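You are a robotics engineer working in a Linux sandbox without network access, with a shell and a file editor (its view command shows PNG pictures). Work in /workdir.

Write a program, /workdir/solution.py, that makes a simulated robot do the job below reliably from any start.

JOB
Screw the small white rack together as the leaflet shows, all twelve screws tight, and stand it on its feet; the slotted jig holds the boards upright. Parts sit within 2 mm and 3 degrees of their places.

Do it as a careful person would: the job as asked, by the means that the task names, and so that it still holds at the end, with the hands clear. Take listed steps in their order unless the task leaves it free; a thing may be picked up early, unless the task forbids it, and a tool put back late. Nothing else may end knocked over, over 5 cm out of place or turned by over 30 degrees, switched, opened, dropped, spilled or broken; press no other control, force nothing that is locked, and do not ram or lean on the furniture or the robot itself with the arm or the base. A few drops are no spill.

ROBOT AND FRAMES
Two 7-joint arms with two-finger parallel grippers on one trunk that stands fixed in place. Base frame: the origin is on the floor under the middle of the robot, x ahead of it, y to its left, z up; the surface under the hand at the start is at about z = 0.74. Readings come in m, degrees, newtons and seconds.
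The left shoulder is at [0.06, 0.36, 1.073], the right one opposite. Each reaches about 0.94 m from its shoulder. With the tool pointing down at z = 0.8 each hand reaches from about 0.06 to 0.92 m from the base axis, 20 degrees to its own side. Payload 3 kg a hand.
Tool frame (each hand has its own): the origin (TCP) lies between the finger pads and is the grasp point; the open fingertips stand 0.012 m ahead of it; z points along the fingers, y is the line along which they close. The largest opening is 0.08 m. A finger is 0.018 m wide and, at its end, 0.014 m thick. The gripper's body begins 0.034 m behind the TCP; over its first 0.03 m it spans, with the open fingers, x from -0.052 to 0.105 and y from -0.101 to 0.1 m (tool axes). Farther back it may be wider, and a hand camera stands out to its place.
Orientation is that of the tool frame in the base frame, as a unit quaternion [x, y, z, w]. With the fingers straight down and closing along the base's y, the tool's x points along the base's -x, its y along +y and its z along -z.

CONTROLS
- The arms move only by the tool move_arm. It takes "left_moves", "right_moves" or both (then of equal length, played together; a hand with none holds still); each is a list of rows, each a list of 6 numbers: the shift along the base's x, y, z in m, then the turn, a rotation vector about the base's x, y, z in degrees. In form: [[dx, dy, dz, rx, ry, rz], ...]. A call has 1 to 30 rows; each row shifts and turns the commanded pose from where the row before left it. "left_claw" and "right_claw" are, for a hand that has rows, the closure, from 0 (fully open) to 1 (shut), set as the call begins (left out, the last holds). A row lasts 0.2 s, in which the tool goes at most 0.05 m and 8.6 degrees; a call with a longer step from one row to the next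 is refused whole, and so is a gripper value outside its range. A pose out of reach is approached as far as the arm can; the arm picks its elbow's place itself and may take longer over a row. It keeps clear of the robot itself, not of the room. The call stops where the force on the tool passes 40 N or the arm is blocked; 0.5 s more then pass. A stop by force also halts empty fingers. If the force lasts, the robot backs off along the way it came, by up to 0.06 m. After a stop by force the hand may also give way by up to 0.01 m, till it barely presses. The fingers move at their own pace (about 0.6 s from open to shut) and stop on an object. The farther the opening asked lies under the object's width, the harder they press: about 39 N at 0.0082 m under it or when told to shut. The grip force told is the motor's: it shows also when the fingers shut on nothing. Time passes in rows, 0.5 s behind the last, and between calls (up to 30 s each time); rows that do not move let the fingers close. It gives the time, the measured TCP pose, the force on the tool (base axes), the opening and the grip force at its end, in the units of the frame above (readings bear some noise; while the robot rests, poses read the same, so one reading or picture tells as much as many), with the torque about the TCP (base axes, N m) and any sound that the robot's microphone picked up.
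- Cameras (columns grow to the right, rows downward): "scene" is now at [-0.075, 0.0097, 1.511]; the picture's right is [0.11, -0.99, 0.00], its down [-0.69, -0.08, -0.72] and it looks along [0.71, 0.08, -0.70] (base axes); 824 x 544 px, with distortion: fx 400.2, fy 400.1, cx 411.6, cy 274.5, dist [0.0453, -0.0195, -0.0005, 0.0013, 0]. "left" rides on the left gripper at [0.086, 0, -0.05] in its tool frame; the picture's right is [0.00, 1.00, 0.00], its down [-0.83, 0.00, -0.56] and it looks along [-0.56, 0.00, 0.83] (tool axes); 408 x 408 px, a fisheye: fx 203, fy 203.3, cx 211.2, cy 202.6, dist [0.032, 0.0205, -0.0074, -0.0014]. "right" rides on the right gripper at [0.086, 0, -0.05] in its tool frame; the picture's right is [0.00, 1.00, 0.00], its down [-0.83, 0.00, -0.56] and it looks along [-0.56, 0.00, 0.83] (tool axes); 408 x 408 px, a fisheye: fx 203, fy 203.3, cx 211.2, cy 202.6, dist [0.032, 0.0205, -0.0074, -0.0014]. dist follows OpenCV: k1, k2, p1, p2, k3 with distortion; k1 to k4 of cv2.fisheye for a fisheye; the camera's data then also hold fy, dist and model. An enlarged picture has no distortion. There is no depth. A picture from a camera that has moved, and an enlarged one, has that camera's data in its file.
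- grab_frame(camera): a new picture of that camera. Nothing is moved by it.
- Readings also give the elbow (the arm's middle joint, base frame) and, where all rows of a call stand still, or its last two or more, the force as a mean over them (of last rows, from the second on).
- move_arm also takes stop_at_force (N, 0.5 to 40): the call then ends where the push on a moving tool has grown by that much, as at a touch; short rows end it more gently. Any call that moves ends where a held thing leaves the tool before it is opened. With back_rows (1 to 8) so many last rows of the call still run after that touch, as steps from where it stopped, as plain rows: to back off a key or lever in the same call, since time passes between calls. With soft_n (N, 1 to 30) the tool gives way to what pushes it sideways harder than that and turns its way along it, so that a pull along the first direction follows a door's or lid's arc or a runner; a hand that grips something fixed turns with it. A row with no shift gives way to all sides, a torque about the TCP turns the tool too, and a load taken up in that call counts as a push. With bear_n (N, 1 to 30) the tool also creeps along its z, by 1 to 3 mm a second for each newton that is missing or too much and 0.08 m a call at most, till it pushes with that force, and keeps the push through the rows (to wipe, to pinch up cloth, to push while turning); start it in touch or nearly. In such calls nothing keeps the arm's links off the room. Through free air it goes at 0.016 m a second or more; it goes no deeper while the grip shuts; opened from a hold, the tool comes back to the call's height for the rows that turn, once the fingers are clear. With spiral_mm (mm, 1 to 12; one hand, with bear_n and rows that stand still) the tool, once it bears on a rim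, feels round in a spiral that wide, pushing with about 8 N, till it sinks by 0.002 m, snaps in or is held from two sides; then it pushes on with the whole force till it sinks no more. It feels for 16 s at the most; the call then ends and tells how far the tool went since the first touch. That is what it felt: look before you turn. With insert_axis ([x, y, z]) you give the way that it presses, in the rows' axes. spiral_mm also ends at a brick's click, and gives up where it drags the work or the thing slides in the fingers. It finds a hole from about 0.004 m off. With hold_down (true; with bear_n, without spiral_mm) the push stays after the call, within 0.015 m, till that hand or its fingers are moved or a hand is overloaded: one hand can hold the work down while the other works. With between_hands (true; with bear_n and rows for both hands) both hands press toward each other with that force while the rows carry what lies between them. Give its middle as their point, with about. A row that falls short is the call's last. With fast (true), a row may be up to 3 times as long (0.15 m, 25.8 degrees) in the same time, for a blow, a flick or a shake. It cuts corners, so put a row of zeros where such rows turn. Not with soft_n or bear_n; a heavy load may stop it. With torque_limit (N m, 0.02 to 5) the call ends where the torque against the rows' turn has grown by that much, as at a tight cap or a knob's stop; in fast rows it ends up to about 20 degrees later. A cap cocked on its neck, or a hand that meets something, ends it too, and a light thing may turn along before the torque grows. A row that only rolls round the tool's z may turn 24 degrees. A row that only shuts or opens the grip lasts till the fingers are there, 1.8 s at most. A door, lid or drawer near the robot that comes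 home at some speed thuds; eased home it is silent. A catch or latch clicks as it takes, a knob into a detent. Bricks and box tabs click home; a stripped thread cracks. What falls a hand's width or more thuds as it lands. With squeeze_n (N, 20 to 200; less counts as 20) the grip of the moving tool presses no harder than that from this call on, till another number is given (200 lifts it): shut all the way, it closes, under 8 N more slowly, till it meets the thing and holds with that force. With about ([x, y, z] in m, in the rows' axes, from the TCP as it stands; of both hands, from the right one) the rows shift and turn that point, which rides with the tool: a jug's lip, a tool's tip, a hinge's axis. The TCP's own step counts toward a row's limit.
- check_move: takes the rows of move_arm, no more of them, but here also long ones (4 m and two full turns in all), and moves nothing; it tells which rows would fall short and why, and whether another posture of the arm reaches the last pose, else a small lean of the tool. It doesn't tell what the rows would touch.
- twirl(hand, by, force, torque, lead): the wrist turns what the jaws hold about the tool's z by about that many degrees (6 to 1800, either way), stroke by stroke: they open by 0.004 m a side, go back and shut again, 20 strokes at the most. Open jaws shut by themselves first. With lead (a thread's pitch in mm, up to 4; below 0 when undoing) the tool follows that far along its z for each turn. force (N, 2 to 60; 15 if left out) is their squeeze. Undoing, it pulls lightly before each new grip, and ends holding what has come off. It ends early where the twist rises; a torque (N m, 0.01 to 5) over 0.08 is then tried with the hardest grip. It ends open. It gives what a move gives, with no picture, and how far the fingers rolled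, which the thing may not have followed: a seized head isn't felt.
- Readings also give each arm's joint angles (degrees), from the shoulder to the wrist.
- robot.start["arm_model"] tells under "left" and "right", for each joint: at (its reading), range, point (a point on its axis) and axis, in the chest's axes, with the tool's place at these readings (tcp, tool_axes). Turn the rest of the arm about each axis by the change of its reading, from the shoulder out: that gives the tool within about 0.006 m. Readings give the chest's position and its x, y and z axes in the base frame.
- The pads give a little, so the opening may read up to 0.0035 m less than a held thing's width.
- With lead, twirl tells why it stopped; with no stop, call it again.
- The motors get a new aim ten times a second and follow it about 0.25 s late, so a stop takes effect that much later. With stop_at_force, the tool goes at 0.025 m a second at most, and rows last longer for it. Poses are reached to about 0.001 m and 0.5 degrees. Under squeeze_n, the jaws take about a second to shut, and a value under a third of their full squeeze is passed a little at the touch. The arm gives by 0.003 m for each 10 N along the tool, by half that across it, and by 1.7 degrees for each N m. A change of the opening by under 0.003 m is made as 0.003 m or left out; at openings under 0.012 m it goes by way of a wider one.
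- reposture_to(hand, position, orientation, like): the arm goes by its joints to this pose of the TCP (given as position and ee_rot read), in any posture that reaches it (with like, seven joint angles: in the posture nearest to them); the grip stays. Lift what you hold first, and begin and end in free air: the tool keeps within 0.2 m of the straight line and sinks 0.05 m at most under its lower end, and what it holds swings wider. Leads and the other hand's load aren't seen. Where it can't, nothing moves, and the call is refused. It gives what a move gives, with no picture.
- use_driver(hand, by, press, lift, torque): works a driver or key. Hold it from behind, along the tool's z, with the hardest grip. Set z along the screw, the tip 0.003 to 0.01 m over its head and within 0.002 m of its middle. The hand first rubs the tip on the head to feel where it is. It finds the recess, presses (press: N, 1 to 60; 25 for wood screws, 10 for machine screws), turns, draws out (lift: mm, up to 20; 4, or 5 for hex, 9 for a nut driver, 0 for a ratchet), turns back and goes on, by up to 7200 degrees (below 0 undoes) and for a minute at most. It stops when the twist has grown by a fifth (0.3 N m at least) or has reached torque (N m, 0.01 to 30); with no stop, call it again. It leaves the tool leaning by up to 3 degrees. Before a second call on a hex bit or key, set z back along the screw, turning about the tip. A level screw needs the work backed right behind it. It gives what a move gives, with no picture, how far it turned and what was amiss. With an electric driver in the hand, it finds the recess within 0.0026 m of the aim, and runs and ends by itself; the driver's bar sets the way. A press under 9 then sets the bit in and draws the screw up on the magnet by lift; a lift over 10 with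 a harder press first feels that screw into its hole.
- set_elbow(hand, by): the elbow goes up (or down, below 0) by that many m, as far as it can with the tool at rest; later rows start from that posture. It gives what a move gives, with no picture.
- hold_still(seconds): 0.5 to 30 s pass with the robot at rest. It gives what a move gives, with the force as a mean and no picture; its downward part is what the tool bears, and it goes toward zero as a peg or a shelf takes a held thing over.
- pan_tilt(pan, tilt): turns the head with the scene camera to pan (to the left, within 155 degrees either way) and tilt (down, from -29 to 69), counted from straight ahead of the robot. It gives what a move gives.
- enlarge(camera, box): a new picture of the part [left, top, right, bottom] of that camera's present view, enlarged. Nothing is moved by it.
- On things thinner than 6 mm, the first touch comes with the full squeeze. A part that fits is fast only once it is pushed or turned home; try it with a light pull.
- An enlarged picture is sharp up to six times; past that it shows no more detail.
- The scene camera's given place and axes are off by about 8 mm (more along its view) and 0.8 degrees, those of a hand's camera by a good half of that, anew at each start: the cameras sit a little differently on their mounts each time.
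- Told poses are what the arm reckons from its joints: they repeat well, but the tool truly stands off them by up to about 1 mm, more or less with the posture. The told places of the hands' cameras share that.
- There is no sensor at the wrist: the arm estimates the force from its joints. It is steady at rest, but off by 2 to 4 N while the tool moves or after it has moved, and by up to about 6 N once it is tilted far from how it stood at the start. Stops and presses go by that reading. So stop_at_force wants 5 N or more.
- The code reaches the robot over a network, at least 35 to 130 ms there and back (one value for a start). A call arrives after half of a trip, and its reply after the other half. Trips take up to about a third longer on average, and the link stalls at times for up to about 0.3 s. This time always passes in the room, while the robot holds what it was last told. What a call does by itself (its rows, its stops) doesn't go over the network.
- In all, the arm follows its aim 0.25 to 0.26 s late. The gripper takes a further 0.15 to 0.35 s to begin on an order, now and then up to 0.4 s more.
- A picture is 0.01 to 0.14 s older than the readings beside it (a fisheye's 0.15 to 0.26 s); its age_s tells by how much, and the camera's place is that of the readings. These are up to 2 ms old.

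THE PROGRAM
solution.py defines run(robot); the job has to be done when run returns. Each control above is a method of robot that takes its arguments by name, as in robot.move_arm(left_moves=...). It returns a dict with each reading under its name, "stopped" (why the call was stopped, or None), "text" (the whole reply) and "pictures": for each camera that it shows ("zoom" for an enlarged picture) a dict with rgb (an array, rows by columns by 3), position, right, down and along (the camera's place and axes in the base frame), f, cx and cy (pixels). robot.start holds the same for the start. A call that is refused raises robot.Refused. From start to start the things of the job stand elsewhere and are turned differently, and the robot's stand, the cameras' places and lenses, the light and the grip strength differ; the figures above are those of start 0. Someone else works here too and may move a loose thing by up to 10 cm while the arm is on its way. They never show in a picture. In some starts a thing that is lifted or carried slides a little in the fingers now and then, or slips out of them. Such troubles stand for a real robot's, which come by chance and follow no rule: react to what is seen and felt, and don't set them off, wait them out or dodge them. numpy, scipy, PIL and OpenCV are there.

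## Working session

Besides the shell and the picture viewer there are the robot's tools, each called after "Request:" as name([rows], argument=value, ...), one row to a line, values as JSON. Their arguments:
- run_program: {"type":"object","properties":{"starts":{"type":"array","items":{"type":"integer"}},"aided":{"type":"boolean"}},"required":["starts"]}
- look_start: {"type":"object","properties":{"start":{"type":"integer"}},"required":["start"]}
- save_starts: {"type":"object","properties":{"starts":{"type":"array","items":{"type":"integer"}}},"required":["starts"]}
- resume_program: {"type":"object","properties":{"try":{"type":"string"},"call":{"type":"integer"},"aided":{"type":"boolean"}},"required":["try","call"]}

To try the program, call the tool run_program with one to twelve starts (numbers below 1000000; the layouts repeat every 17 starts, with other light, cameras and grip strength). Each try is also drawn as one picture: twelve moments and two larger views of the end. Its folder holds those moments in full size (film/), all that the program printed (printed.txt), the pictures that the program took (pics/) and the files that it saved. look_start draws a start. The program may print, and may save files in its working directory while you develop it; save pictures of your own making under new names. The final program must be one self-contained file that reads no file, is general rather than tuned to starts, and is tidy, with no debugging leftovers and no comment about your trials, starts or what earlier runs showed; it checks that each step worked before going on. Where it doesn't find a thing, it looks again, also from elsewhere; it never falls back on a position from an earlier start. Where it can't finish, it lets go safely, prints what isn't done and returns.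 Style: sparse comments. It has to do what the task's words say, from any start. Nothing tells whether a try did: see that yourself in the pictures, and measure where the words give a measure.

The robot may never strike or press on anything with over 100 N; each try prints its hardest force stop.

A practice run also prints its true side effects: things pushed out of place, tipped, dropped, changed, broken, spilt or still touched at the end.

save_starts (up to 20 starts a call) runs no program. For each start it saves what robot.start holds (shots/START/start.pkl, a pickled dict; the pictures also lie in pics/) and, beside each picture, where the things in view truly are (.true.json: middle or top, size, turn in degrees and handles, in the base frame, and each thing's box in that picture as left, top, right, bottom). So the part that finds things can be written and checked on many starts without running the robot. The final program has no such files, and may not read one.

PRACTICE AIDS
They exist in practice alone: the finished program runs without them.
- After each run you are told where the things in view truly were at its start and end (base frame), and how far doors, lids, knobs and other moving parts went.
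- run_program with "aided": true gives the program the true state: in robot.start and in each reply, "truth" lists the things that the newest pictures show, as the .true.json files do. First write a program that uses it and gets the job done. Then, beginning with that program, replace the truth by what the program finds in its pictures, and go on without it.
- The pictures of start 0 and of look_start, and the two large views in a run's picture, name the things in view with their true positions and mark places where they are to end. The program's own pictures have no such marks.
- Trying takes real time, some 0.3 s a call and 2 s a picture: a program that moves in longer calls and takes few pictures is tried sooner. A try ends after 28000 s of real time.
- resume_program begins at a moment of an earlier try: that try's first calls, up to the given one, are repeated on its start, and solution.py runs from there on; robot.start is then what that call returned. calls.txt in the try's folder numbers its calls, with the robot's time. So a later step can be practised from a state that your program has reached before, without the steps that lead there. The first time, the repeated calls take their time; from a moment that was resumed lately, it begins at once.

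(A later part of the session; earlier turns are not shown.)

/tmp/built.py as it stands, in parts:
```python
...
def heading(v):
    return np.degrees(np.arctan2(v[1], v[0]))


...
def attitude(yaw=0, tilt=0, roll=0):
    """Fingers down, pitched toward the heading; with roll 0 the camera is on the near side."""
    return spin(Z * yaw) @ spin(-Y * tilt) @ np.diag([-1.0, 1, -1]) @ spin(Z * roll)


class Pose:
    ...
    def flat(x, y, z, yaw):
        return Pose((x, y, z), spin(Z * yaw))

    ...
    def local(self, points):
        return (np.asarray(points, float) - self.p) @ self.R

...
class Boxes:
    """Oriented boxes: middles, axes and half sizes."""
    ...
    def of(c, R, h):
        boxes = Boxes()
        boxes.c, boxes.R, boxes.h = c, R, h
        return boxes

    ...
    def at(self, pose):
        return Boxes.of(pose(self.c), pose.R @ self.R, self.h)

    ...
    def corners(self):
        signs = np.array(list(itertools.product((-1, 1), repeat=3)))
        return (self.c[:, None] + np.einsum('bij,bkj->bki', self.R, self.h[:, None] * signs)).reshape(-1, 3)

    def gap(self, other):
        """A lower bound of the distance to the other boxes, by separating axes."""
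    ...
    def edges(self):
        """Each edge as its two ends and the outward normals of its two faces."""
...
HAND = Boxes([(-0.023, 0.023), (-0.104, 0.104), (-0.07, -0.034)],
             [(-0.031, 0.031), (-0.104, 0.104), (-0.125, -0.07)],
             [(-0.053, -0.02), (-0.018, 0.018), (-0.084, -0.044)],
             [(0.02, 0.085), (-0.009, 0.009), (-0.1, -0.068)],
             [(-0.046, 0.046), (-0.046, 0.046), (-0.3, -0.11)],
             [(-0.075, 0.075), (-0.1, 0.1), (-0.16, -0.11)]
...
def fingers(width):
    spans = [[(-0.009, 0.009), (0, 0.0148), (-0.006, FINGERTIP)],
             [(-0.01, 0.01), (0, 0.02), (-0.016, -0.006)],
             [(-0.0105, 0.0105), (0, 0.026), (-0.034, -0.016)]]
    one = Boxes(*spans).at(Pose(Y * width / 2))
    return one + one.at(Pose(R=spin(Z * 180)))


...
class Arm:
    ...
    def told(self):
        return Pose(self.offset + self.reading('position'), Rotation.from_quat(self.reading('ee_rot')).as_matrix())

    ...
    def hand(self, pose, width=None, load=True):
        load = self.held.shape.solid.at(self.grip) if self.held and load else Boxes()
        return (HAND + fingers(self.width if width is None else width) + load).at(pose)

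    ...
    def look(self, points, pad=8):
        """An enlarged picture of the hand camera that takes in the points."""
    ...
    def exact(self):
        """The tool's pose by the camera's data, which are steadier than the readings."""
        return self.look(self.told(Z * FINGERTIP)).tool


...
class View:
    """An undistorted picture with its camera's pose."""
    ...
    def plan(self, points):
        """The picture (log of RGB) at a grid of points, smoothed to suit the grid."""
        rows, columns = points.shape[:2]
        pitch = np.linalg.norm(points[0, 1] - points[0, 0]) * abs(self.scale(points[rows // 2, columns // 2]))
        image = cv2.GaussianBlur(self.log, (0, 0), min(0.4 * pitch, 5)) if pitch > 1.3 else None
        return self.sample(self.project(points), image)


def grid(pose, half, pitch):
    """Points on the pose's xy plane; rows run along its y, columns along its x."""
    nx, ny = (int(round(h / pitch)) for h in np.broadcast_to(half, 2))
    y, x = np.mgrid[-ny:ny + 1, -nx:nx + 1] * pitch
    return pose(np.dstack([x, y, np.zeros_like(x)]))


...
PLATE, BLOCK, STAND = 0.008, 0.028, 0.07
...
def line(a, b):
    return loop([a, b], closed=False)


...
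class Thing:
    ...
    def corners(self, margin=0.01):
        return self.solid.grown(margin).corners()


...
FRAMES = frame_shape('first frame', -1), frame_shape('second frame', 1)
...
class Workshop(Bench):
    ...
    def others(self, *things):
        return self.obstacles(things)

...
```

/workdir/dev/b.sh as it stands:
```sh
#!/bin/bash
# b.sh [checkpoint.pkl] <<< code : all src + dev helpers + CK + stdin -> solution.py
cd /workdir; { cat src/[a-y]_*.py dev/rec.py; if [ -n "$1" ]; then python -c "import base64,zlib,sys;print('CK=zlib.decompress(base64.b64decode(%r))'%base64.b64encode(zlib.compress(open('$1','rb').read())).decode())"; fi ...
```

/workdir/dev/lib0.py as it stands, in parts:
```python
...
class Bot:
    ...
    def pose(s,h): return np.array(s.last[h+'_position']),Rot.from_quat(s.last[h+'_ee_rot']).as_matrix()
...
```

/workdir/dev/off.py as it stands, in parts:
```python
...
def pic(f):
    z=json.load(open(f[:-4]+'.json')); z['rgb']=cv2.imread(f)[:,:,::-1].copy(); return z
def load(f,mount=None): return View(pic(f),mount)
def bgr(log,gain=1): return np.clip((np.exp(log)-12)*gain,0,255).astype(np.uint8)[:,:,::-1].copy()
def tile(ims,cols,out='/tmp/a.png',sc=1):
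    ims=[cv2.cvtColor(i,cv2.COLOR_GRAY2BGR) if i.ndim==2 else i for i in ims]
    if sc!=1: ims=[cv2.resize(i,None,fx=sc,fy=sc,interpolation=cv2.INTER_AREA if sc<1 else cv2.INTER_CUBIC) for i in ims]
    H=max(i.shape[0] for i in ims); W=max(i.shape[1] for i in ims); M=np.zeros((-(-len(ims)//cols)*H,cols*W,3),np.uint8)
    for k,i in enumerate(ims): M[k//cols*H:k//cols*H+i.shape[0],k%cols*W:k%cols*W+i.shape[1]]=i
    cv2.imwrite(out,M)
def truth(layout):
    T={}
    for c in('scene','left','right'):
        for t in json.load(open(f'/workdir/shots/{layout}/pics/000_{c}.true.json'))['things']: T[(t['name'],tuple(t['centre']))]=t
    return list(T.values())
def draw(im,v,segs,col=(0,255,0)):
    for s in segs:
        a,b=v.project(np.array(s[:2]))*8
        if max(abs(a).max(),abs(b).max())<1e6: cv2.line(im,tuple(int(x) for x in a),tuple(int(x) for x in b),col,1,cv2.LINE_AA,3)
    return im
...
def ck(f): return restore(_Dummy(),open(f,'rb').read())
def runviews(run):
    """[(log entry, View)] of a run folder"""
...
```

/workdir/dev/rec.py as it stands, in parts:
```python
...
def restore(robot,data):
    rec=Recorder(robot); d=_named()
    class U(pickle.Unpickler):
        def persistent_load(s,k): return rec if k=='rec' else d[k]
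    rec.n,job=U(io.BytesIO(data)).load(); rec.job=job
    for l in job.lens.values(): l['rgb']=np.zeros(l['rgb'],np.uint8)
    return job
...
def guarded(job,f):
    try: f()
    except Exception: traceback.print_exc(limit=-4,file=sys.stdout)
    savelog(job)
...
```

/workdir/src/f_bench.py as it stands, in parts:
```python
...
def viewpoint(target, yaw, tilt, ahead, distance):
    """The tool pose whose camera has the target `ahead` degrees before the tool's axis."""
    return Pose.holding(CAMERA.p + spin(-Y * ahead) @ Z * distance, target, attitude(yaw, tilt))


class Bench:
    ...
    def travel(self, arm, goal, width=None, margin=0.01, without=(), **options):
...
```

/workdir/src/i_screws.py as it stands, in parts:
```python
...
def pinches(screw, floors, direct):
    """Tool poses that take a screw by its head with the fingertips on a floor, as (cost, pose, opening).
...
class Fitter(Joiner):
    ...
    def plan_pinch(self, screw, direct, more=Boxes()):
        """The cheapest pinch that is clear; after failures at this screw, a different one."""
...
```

```bash
cd /workdir; for d in runs/034*; do echo == $d; sed -n '/screws/,$p' $d/notes.txt | sed 's/np.float64//g' | cut -c1-330; done
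```

```text
== runs/034_start17
== runs/034_start20
 104.9 #97 screws 12 [((-0.115), (-0.128), (0.005), 129), ((-0.06), (-0.12), (0.005), 162), ((-0.112), (0.105), (0.005), 120), ((-0.007), (0.128), (0.005), -128), ((0.041), (-0.11), (0.005), 87), ((0.094), (0.123), (0.005), -85), ((0.027), (0.093), (0.01), -115), ((-0.008), (-0.13), (0.005), 64), ((0.049), (0.025), (0.013), 164)
 104.9 #97 gather 2.0
 117.0 #99 hover 0.85 [0.1038 0.0524 0.    ] 6 [[0.0004, 0.0061, 0.0081], [-0.0186, -0.0165, 0.0134]] 0.02492956662401203
 121.4 #103 down [ 0.8977 -0.0816 -0.7035]
 125.3 #105 width 0.0062
 133.8 #111 laid 1.0 [5.5446 2.6376 0.    ] -17
 133.8 #111 gather 0.7
 137.7 #113 hover 0.83 [ 0.9725 -2.1613  0.    ] 3 [[0.0005, -0.0024, 0.0081], [-0.0254, 0.0125, 0.0103]] 0.01758273933038736
 141.9 #117 down [-0.1317  0.3326 -0.2865]
 144.4 #119 width 0.0065
 152.6 #125 laid 1.0 [-0.7106 -0.8086  0.    ] -11
 152.6 #125 hard 6 [None, None, None, None, None, None]
== runs/034_start24
```

```bash
cd /workdir && tail -22 runs/034_start17/notes.txt | cut -c1-200; echo; cat runs/034_start24/notes.txt | cut -c1-200; cat > /tmp/v.py <<'EOF'
exec(open('dev/off.py').read())
j=ck('runs/034_start20/ck_gathered.pkl')
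for s in j.screws:
    t=time.time()
    P=pinches(s.pose,j.table+np.array([0,PLATE,BLOCK]),False)
    d=j.plan_pinch(s,True); n=j.plan_pinch(s,False)
    b=j.others(s)
    print(j.holder.pose.local(s.pose.p).round(3),round(heading(-s.pose.R[:,2])),len(P),d and round(d[0],1),n and round(n[0],1),round(time.time()-t,1), max(j.right.hand(p+Z*.003,o).gap(b) for c,p,o in P))
EOF
python /tmp/v.py
```

```text
  38.2 #31 touch -0.42079884786150323
  70.7 #57 touch -0.30295983596195786
  81.0 #63 holes second frame 12 1.0 [0.7465 0.3435 0.773 ] [-0.18 -0.11 -5.77]
  83.6 #67 holes first frame 12 1.0 [0.6473 0.1197 0.7548] [ -0.42   0.13 -90.12]
  83.6 #69 the frames do not look like a pair; trying again
  86.2 #71 holes first frame 12 1.0 [0.7465 0.3431 0.7732] [-0.18 -0.08 -5.9 ]
  88.7 #75 holes first frame 12 1.0 [0.6476 0.1201 0.7551] [ -0.32  -0.28 -90.08]
  88.7 #77 the frames do not look like a pair; trying again
  91.2 #79 holes first frame 12 1.0 [0.7466 0.3435 0.7728] [ -0.1    0.2  174.17]
  93.7 #83 holes first frame 12 1.0 [0.6473 0.1199 0.755 ] [ -0.45   0.06 -90.16]
  93.7 #85 the frames do not look like a pair; trying again
  96.3 #87 holes first frame 12 1.0 [0.7463 0.3434 0.7731] [ -0.12   0.14 174.15]
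  98.8 #91 holes first frame 12 1.0 [0.6473 0.1196 0.7549] [ -0.38   0.22 -90.13]

  36.3 #29 touch -0.6557569870281332
  68.5 #55 touch 0.7322027798020159
  80.0 #61 holes second frame 2 1.0 [0.9074 0.2607 0.7723] [ 0.   -0.01  4.55]
  80.0 #61 holes second frame 12 1.0 [0.8971 0.2621 0.7724] [0.   0.   2.78]
  81.6 #63 holes second frame 12 1.0 [0.8956 0.2621 0.7717] [-0.94  0.22  2.76]
  84.7 #67 holes first frame 12 1.0 [ 0.7182 -0.005   0.7539] [ 0.33  0.1  79.46]
  90.6 #73 holes first frame 12 1.0 [ 0.7186 -0.0046  0.7549] [ 0.33  0.1  79.36]
  95.6 #77 no clear way for the left hand; trying again
 105.4 #80 holes second frame 8 1.0 [0.8956 0.2621 0.772 ] [  -0.36   -0.88 -177.27]
 107.7 #84 holes first frame 12 1.0 [0.8384 0.264  1.1816] [ 18.85 -19.98 -92.02]
 107.7 #86 no grip on the first frame is within reach; trying again
 110.1 #88 holes second frame 8 1.0 [0.8958 0.262  0.7714] [  -0.51   -0.15 -177.25]
 112.3 #92 holes first frame 12 1.0 [0.8383 0.2644 1.1829] [ 18.95 -19.81 -91.88]
 112.3 #94 no grip on the first frame is within reach; trying again
 114.7 #96 holes second frame 8 1.0 [0.8955 0.2621 0.7719] [  -0.3    -0.59 -177.24]
 117.0 #100 holes first frame 12 1.0 [0.8391 0.2638 1.1806] [ 18.99 -19.86 -91.92]
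[-0.115 -0.128  0.005] 129 508 0.0 0.0 0.1 0.0032740618400684037
[-0.06  -0.12   0.005] 162 508 0.0 0.0 0.1 0.003252823725414913
[-0.037 -0.001  0.033] -11 508 0.0 0.0 0.1 0.004674141765068692
[-0.03  -0.042  0.033] -17 508 0.0 0.0 0.1 0.0046699695716935765
[ 0.041 -0.11   0.005] 87 612 1.9 1.9 0.2 0.002940850963684662
[0.094 0.123 0.005] -85 508 None None 0.3 -0.051399834070241596
[0.027 0.093 0.01 ] -115 900 None None 0.6 -0.0007550835426202863
[-0.008 -0.13   0.005] 64 328 0.0 0.0 0.1 0.0031300296665407908
[0.049 0.025 0.013] 164 1408 None None 0.9 -0.015073841572956758
[0.008 0.057 0.013] -74 1228 None None 0.8 -0.0053038417528004
[0.044 0.015 0.013] -104 1212 None None 0.8 -0.009643697624183075
[ 0.    -0.052  0.013] 32 1408 None None 0.9 -0.0023175784790918186
```

```bash
cd /workdir && cat > /tmp/v.py <<'EOF'
exec(open('dev/off.py').read())
j=ck('runs/034_start20/ck_gathered.pkl')
for s in j.screws:
    if j.plan_pinch(s,False): continue
    P=pinches(s.pose,j.table+np.array([0,PLATE,BLOCK]),False)
    b=j.others(s)
    c,p,o=max(P,key=lambda x:j.right.hand(x[1]+Z*.003,x[2]).gap(b))
    H=j.right.hand(p+Z*.003,o)
    print(j.holder.pose.local(s.pose.p).round(3),round(c,1),p.R[:,2].round(2),round(heading(-p.R[:,0])))
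    for t in j.things:
        if t is s: continue
        for k in range(len(H.c)):
            g=Boxes.of(H.c[k:k+1],H.R[k:k+1],H.h[k:k+1]).gap(t.solid)
            if g<0.0015: print('    ',t.shape.name,k,round(g,4))
V=runviews('runs/026_start18')
ims=[]
for l,v in V:
    if l['cam']=='left':
        im=bgr(v.log,1.2); ims.append(im)
tile(ims,3)
EOF
python /tmp/v.py; ls runs/034_start20/film
```

```text
[0.094 0.123 0.005] 11.2 [ 0.2  -0.19 -0.96] -45
     jig 6 -0.0085
     holder 0 -0.0065
     driver 5 -0.0179
     leaflet 0 -0.0336
     leaflet 1 -0.0321
     leaflet 5 -0.0514
[0.027 0.093 0.01 ] 4.9 [ 0.07 -0.27 -0.96] 105
     holder 7 -0.0008
     holder 8 -0.0004
[0.049 0.025 0.013] 3.6 [ 0.27 -0.03 -0.96] -6
     holder 2 -0.0001
     holder 7 -0.003
     holder 10 -0.003
     driver 2 -0.0117
     driver 5 -0.0151
     hand driver 5 -0.0033
     screw 10 -0.0081
[0.008 0.057 0.013] 8.6 [ 0.16  0.02 -0.99] 6
     holder 7 -0.0033
     holder 8 -0.0038
     holder 10 -0.0033
     hand driver 5 -0.0012
     screw 7 -0.0053
[0.044 0.015 0.013] 11.8 [ 0.28 -0.02 -0.96] 176
     holder 7 -0.0031
     holder 10 -0.0031
     driver 5 -0.0096
     hand driver 5 -0.0008
     screw 10 -0.0094
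[ 0.    -0.052  0.013] 5.3 [ 0.16  0.   -0.99] 2
     holder 7 -0.0023
     holder 10 -0.0012
00_0s.png
01_12s.png
02_25s.png
03_38s.png
04_50s.png
05_62s.png
06_76s.png
07_91s.png
08_105s.png
09_124s.png
10_139s.png
11_153s.png
```

View /workdir/runs/034_start20/film.png

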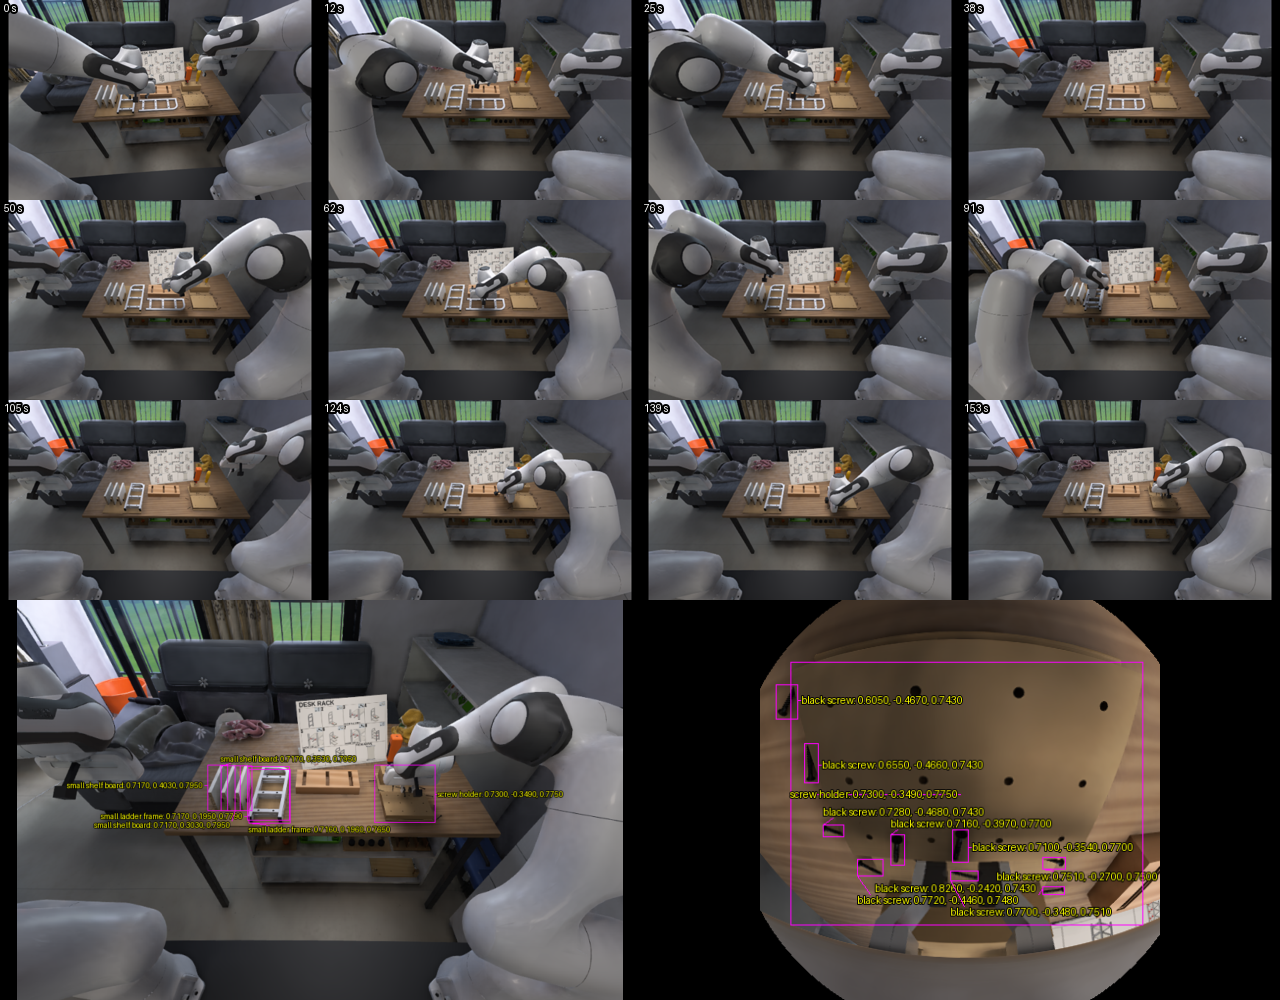

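```bash
cd /workdir && cat > /tmp/v.py <<'EOF'
exec(open('dev/off.py').read())
S=[]
for k in range(17):
    T=truth(k)
    h=[t for t in T if t['name']=='screw holder']; L=[t for t in T if 'leaflet' in t['name']]; J=[t for t in T if 'jig' in t['name']]
    if not h: 
        print(k,'no holder',[(t['centre'],t['size'],t['yaw'],t['tilt']) for t in L]); continue
    h=np.array(h[0]['centre'])
    print(k,h,[((np.array(t['centre'])-h*[1,1,0]).round(3),t['size'],t['yaw'],t['tilt']) for t in L],[(np.array(t['centre'])-h).round(3)[:2] for t in J])
EOF
python /tmp/v.py; ls shots; python -c "
import json;d=json.load(open('/workdir/shots/0/pics/000_scene.true.json'));print([t['name'] for t in d['things']]);print(d['things'][0])"
```

```text
0 [ 0.73  -0.2    0.775] [] [array([0.08 , 0.303])]
1 no holder []
2 [ 0.78  -0.2    0.775] [] []
3 [ 0.73  -0.35   0.775] [] [array([0.067, 0.312])]
4 [ 0.78  -0.3    0.775] [] []
5 [ 0.78  -0.25   0.775] [] [array([0.073, 0.292])]
6 [ 0.78  -0.25   0.775] [] [array([0.071, 0.302])]
7 [ 0.83  -0.3    0.775] [] []
8 [ 0.73  -0.3    0.775] [] [array([0.074, 0.309])]
9 [ 0.78  -0.25   0.775] [] [array([0.078, 0.311])]
10 [ 0.73  -0.3    0.775] [] [array([0.073, 0.276])]
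11 [ 0.78  -0.3    0.775] [] [array([0.075, 0.298])]
12 [ 0.73  -0.3    0.775] [] [array([0.065, 0.297])]
13 [ 0.78  -0.3    0.775] [] [array([0.067, 0.324])]
14 [ 0.73  -0.25   0.775] [] [array([0.059, 0.295])]
15 [ 0.73  -0.3    0.775] [] [array([0.07 , 0.272])]
16 [ 0.73  -0.35   0.775] [] [array([0.052, 0.298])]
0
1
10
11
12
13
14
15
16
2
3
4
5
6
7
8
9
['small ladder frame', 'small shelf board', 'small shelf board', 'small shelf board', 'small ladder frame', 'electric cross screwdriver', 'cross screwdriver', 'way bar (green end pushed in: it drives in; red: o', 'screw holder', 'electric cross screwdriver shaft', 'shelf board insert', 'slotted jig']
{'name': 'small ladder frame', 'centre': [0.645, 0.1, 0.747], 'size': [0.31, 0.125, 0.014], 'yaw': -90.0, 'tilt': 0, 'foot_top_z': [0.74, 0.754], 'box': [344, 270, 467, 315]}
```

```bash
cd /workdir && dev/b.sh runs/034_start20/ck_gathered.pkl <<'EOF'
def run(robot):
    j=restore(robot,CK); L,R=j.left,j.right
    def go():
        j.robot.tag='hand'
        P=np.array([0.55,-0.1,0.95])
        for yaw in (0,90,-90):
            j.travel(R,Pose(P,attitude(yaw,0)),width=0.02,rest=2)
            if not yaw: j.travel(L,viewpoint(P+Z*0.1,-90,40,50,0.45),rest=2)
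            v=L.look(R.told(Boxes([(-.11,.11),(-.11,.11),(-.24,.02)]).corners())); R.exact()
    guarded(j,go)
EOF
```

```text
(no output)
```

Request:
resume_program(try="034_start20", call=125)

```text
start 20: the program ran to its end; ended at 168 s after 10 calls; force stops 0; side effects: none; picture: runs/035_start20/film.png
truly, at the start (base frame, m): small ladder frame middle [0.645, -0.05, 0.747], turned -90.0 degrees; small shelf board middle [0.717, 0.403, 0.795], turned 0.0 degrees; small shelf board middle [0.717, 0.353, 0.795], turned 0.0 degrees; small shelf board middle [0.717, 0.303, 0.795], turned 0.0 degrees; small ladder frame middle [0.716, 0.196, 0.765], turned 0.0 degrees; electric cross screwdriver middle [0.822, -0.306, 0.901], turned -90.0 degrees; cross screwdriver middle [0.824, -0.395, 0.843], turned -90.0 degrees; way bar (green end pushed in: it drives in; red: o middle [0.817, -0.306, 0.85], slid to 0.005 (shut -0.005, open 0.005); screw holder middle [0.73, -0.35, 0.775], turned -90.0 degrees; electric cross screwdriver shaft middle [0.823, -0.305, 0.797], turned to -0.1 degrees (shut 0.0, open 360.0); shelf board insert middle [0.717, 0.278, 0.755], turned -90.0 degrees; slotted jig middle [0.797, -0.038, 0.76], turned -90.0 degrees
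truly, at the end (base frame, m): small ladder frame middle [0.717, 0.195, 0.779], turned -1.0 degrees; small shelf board middle [0.717, 0.403, 0.795], turned 0.0 degrees; small shelf board middle [0.717, 0.353, 0.795], turned 0.0 degrees; small shelf board middle [0.717, 0.303, 0.795], turned 0.0 degrees; small ladder frame middle [0.716, 0.196, 0.765], turned 0.0 degrees; slotted jig middle [0.797, -0.038, 0.76], turned -90.0 degrees; electric cross screwdriver middle [0.824, -0.303, 0.901], turned -90.0 degrees; way bar (green end pushed in: it drives in; red: o middle [0.819, -0.304, 0.851], slid to 0.005 (shut -0.005, open 0.005); shelf board insert middle [0.717, 0.278, 0.755], turned -90.0 degrees; screw holder middle [0.73, -0.349, 0.775], turned -90.0 degrees; electric cross screwdriver shaft middle [0.824, -0.304, 0.797], turned to -0.1 degrees (shut 0.0, open 360.0); cross screwdriver middle [0.824, -0.394, 0.843], turned -90.0 degrees
truly, parts that move: way bar (green end pushed in: it drives in; red: o slides from -5 (shut) to 5 (open) mm: 5 at the start, 5 to 5 on the way, 5 at the end; electric cross screwdriver shaft turns from 0 (shut) to 360 (open) degrees: -0.1 at the start, -0.1 to -0.1 on the way, -0.1 at the end
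```

```bash
cd /workdir && cat > /tmp/v.py <<'EOF'
exec(open('dev/off.py').read())
V=runviews('runs/035_start20')
ims=[]
for (l,v),(l2,r) in zip(V[::2],V[1::2]):
    im=cv2.resize(bgr(v.log,1.3),None,fx=1.5,fy=1.5,interpolation=cv2.INTER_CUBIC); v.f*=1.5; v.c=(v.c+.5)*1.5-.5
    H=(HAND+fingers(0.02)).at(r.tool)
    for k in range(len(H.c)):
        draw(im,v,Boxes.of(H.c[k:k+1],H.R[k:k+1],H.h[k:k+1]).edges(),(0,0,255) if k==5 else (0,200,0))
    ims.append(im)
tile(ims,3)
EOF
python /tmp/v.py; grep -ho "rack leaflet middle[^;]*" -r runs/*/ 2>/dev/null | sort | uniq -c | head
```

```text
(no output)
```

View /tmp/a.png

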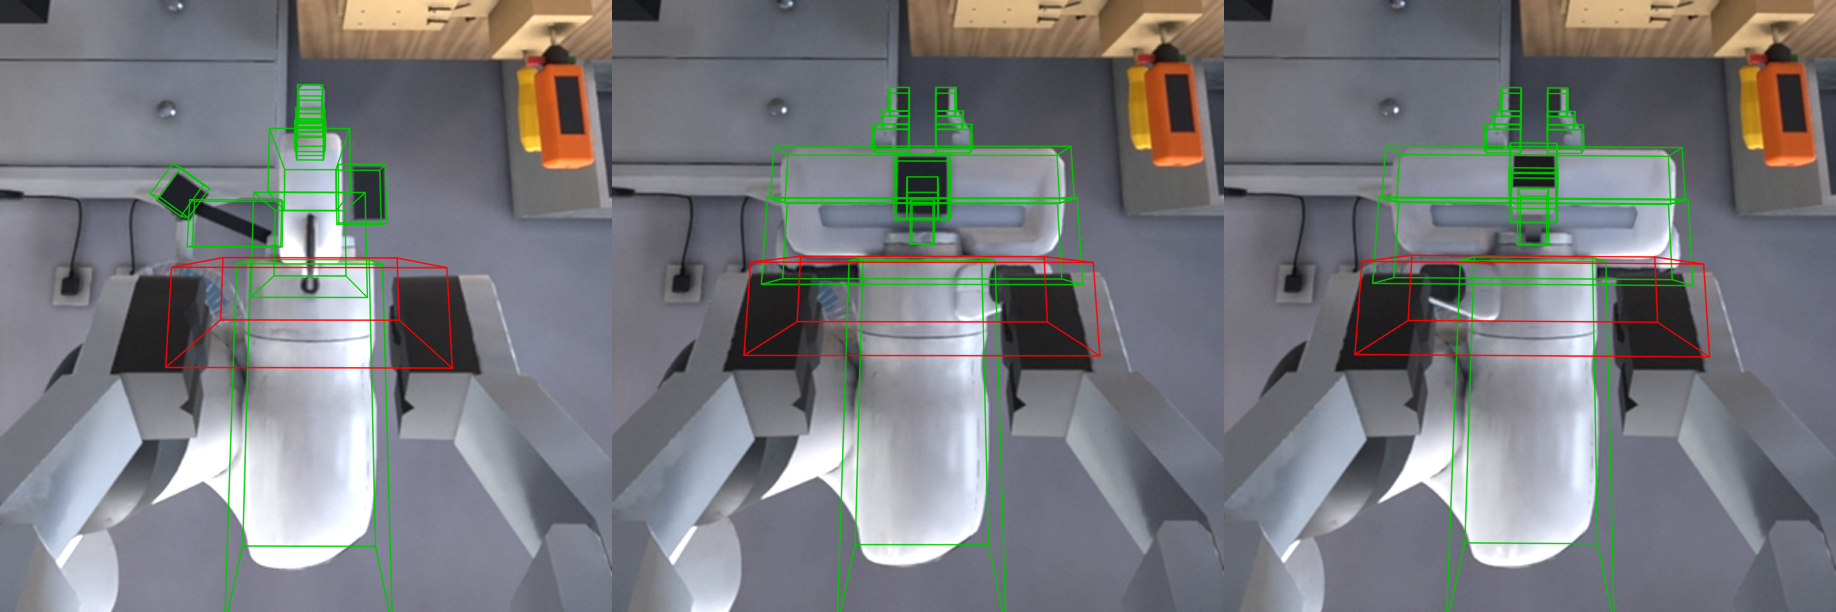

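```bash
cd /workdir && cat > /tmp/v.py <<'EOF'
exec(open('dev/off.py').read())
ims=[]
for k in range(17):
    T=truth(k); A=[t for t in T if 'frame' in t['name'] and t['centre'][2]<0.75][0]['centre']
    h=[t for t in T if t['name']=='screw holder']
    h=h[0]['centre'] if h else [0.73,-0.3]
    z=pic(f'shots/{k}/pics/000_scene.png')
    K=np.array([[z['f'],0,z['cx']],[0,z.get('fy',z['f']),z['cy']],[0,0,1]])
    z['rgb']=cv2.undistort(z['rgb'],K,np.array(z['dist'])); v=View(z)
    P=Pose.flat(h[0]+0.17,h[1]+0.2,0.74,-90)
    pts=grid(P,(0.4,0.3),0.002)[::-1]
    im=bgr(v.plan(pts),1.2)
    px=lambda x,y:(int(200+(0.2-y)/0.002),int(150-(x-0.17)/0.002))
    for x in (0.1,0.2): cv2.line(im,px(x,0.0),px(x,0.25),(0,255,0),1)
    cv2.line(im,px(0,0.125),px(0.25,0.125),(0,255,0),1)
    cv2.putText(im,str(k),(5,20),0,0.7,(0,255,255),2)
    ims.append(im)
tile(ims,5,sc=0.9)
EOF
python /tmp/v.py
```

```text
(no output)
```

View /tmp/a.png

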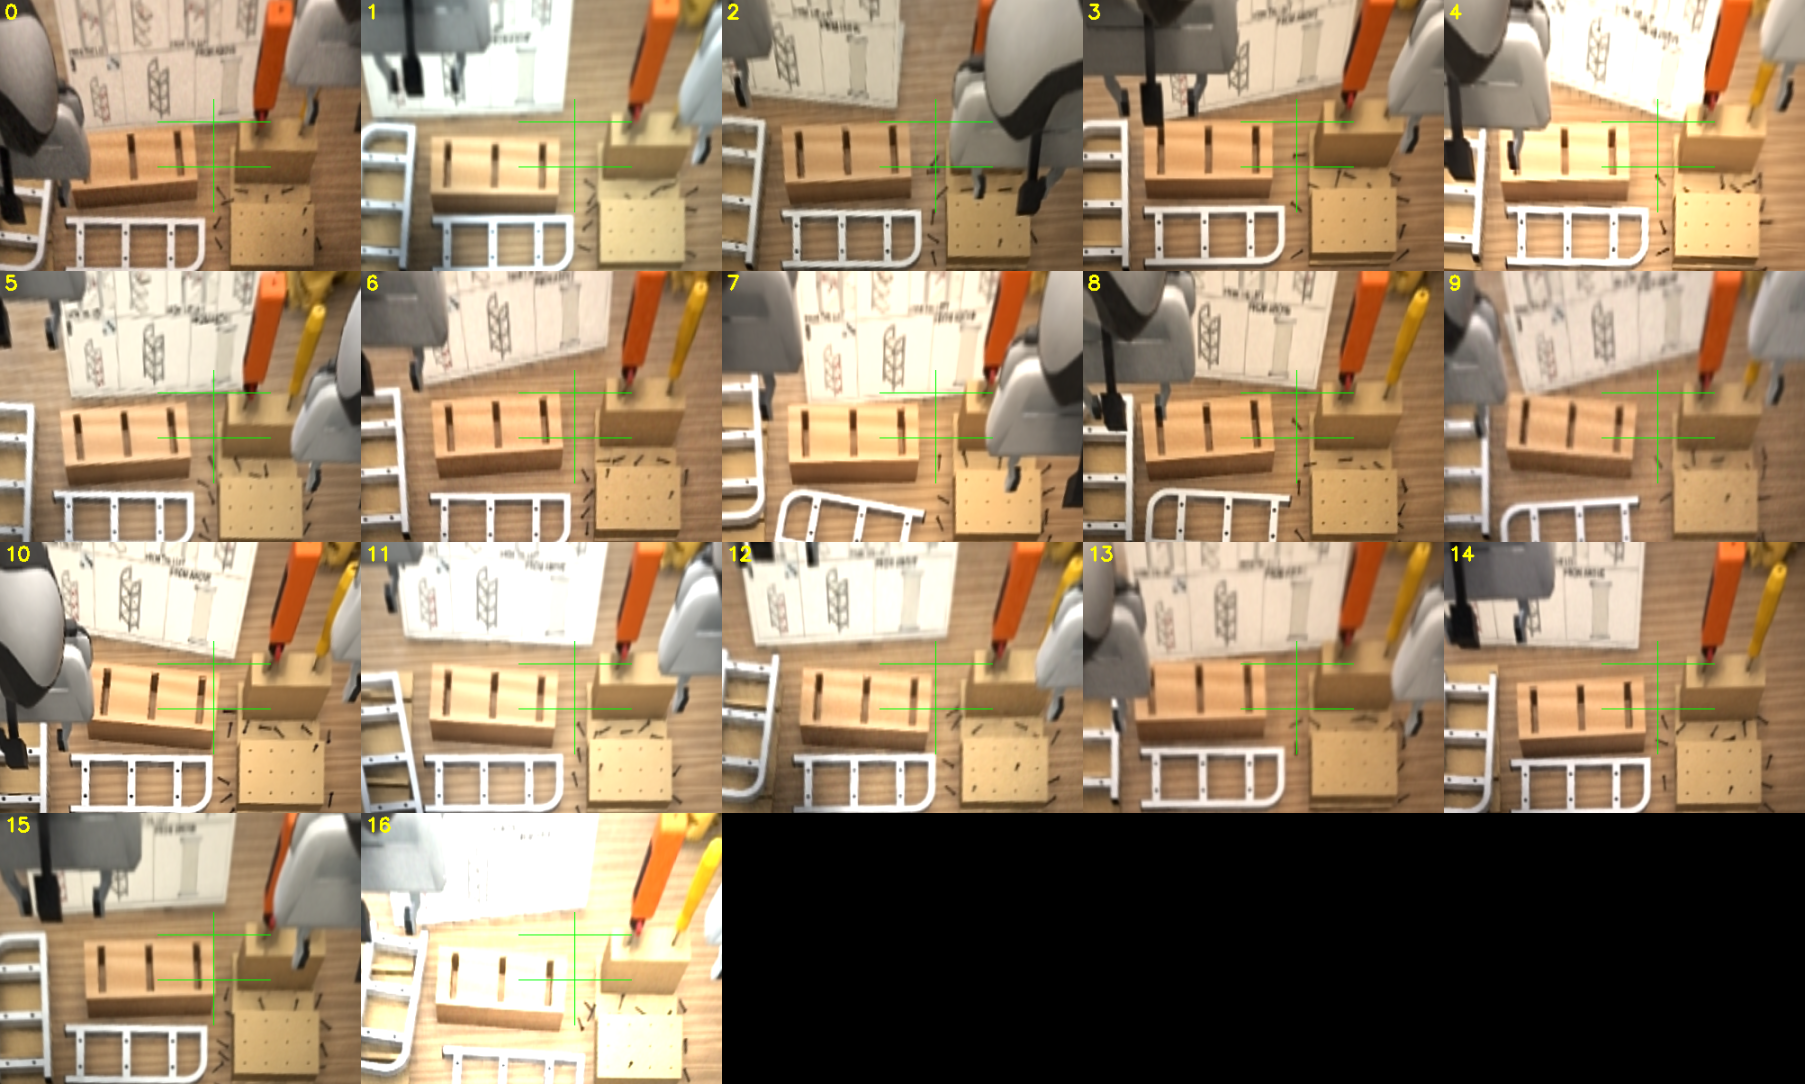

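```bash
cd /workdir && cat > /tmp/v.py <<'EOF'
exec(open('dev/off.py').read())
V=runviews('runs/034_start17')
ims=[]
S=V[-6:]
for l,v in S:
    im=bgr(v.log,1.1)
    for n,p,R in l['things']:
        if 'frame' in n:
            for F,c in zip(FRAMES,((0,255,0),(0,0,255))): draw(im,v,Pose(p,R)(F.cues[1][1]),c)
    ims.append(im)
tile(ims,3)
EOF
python /tmp/v.py
```

```text
(no output)
```

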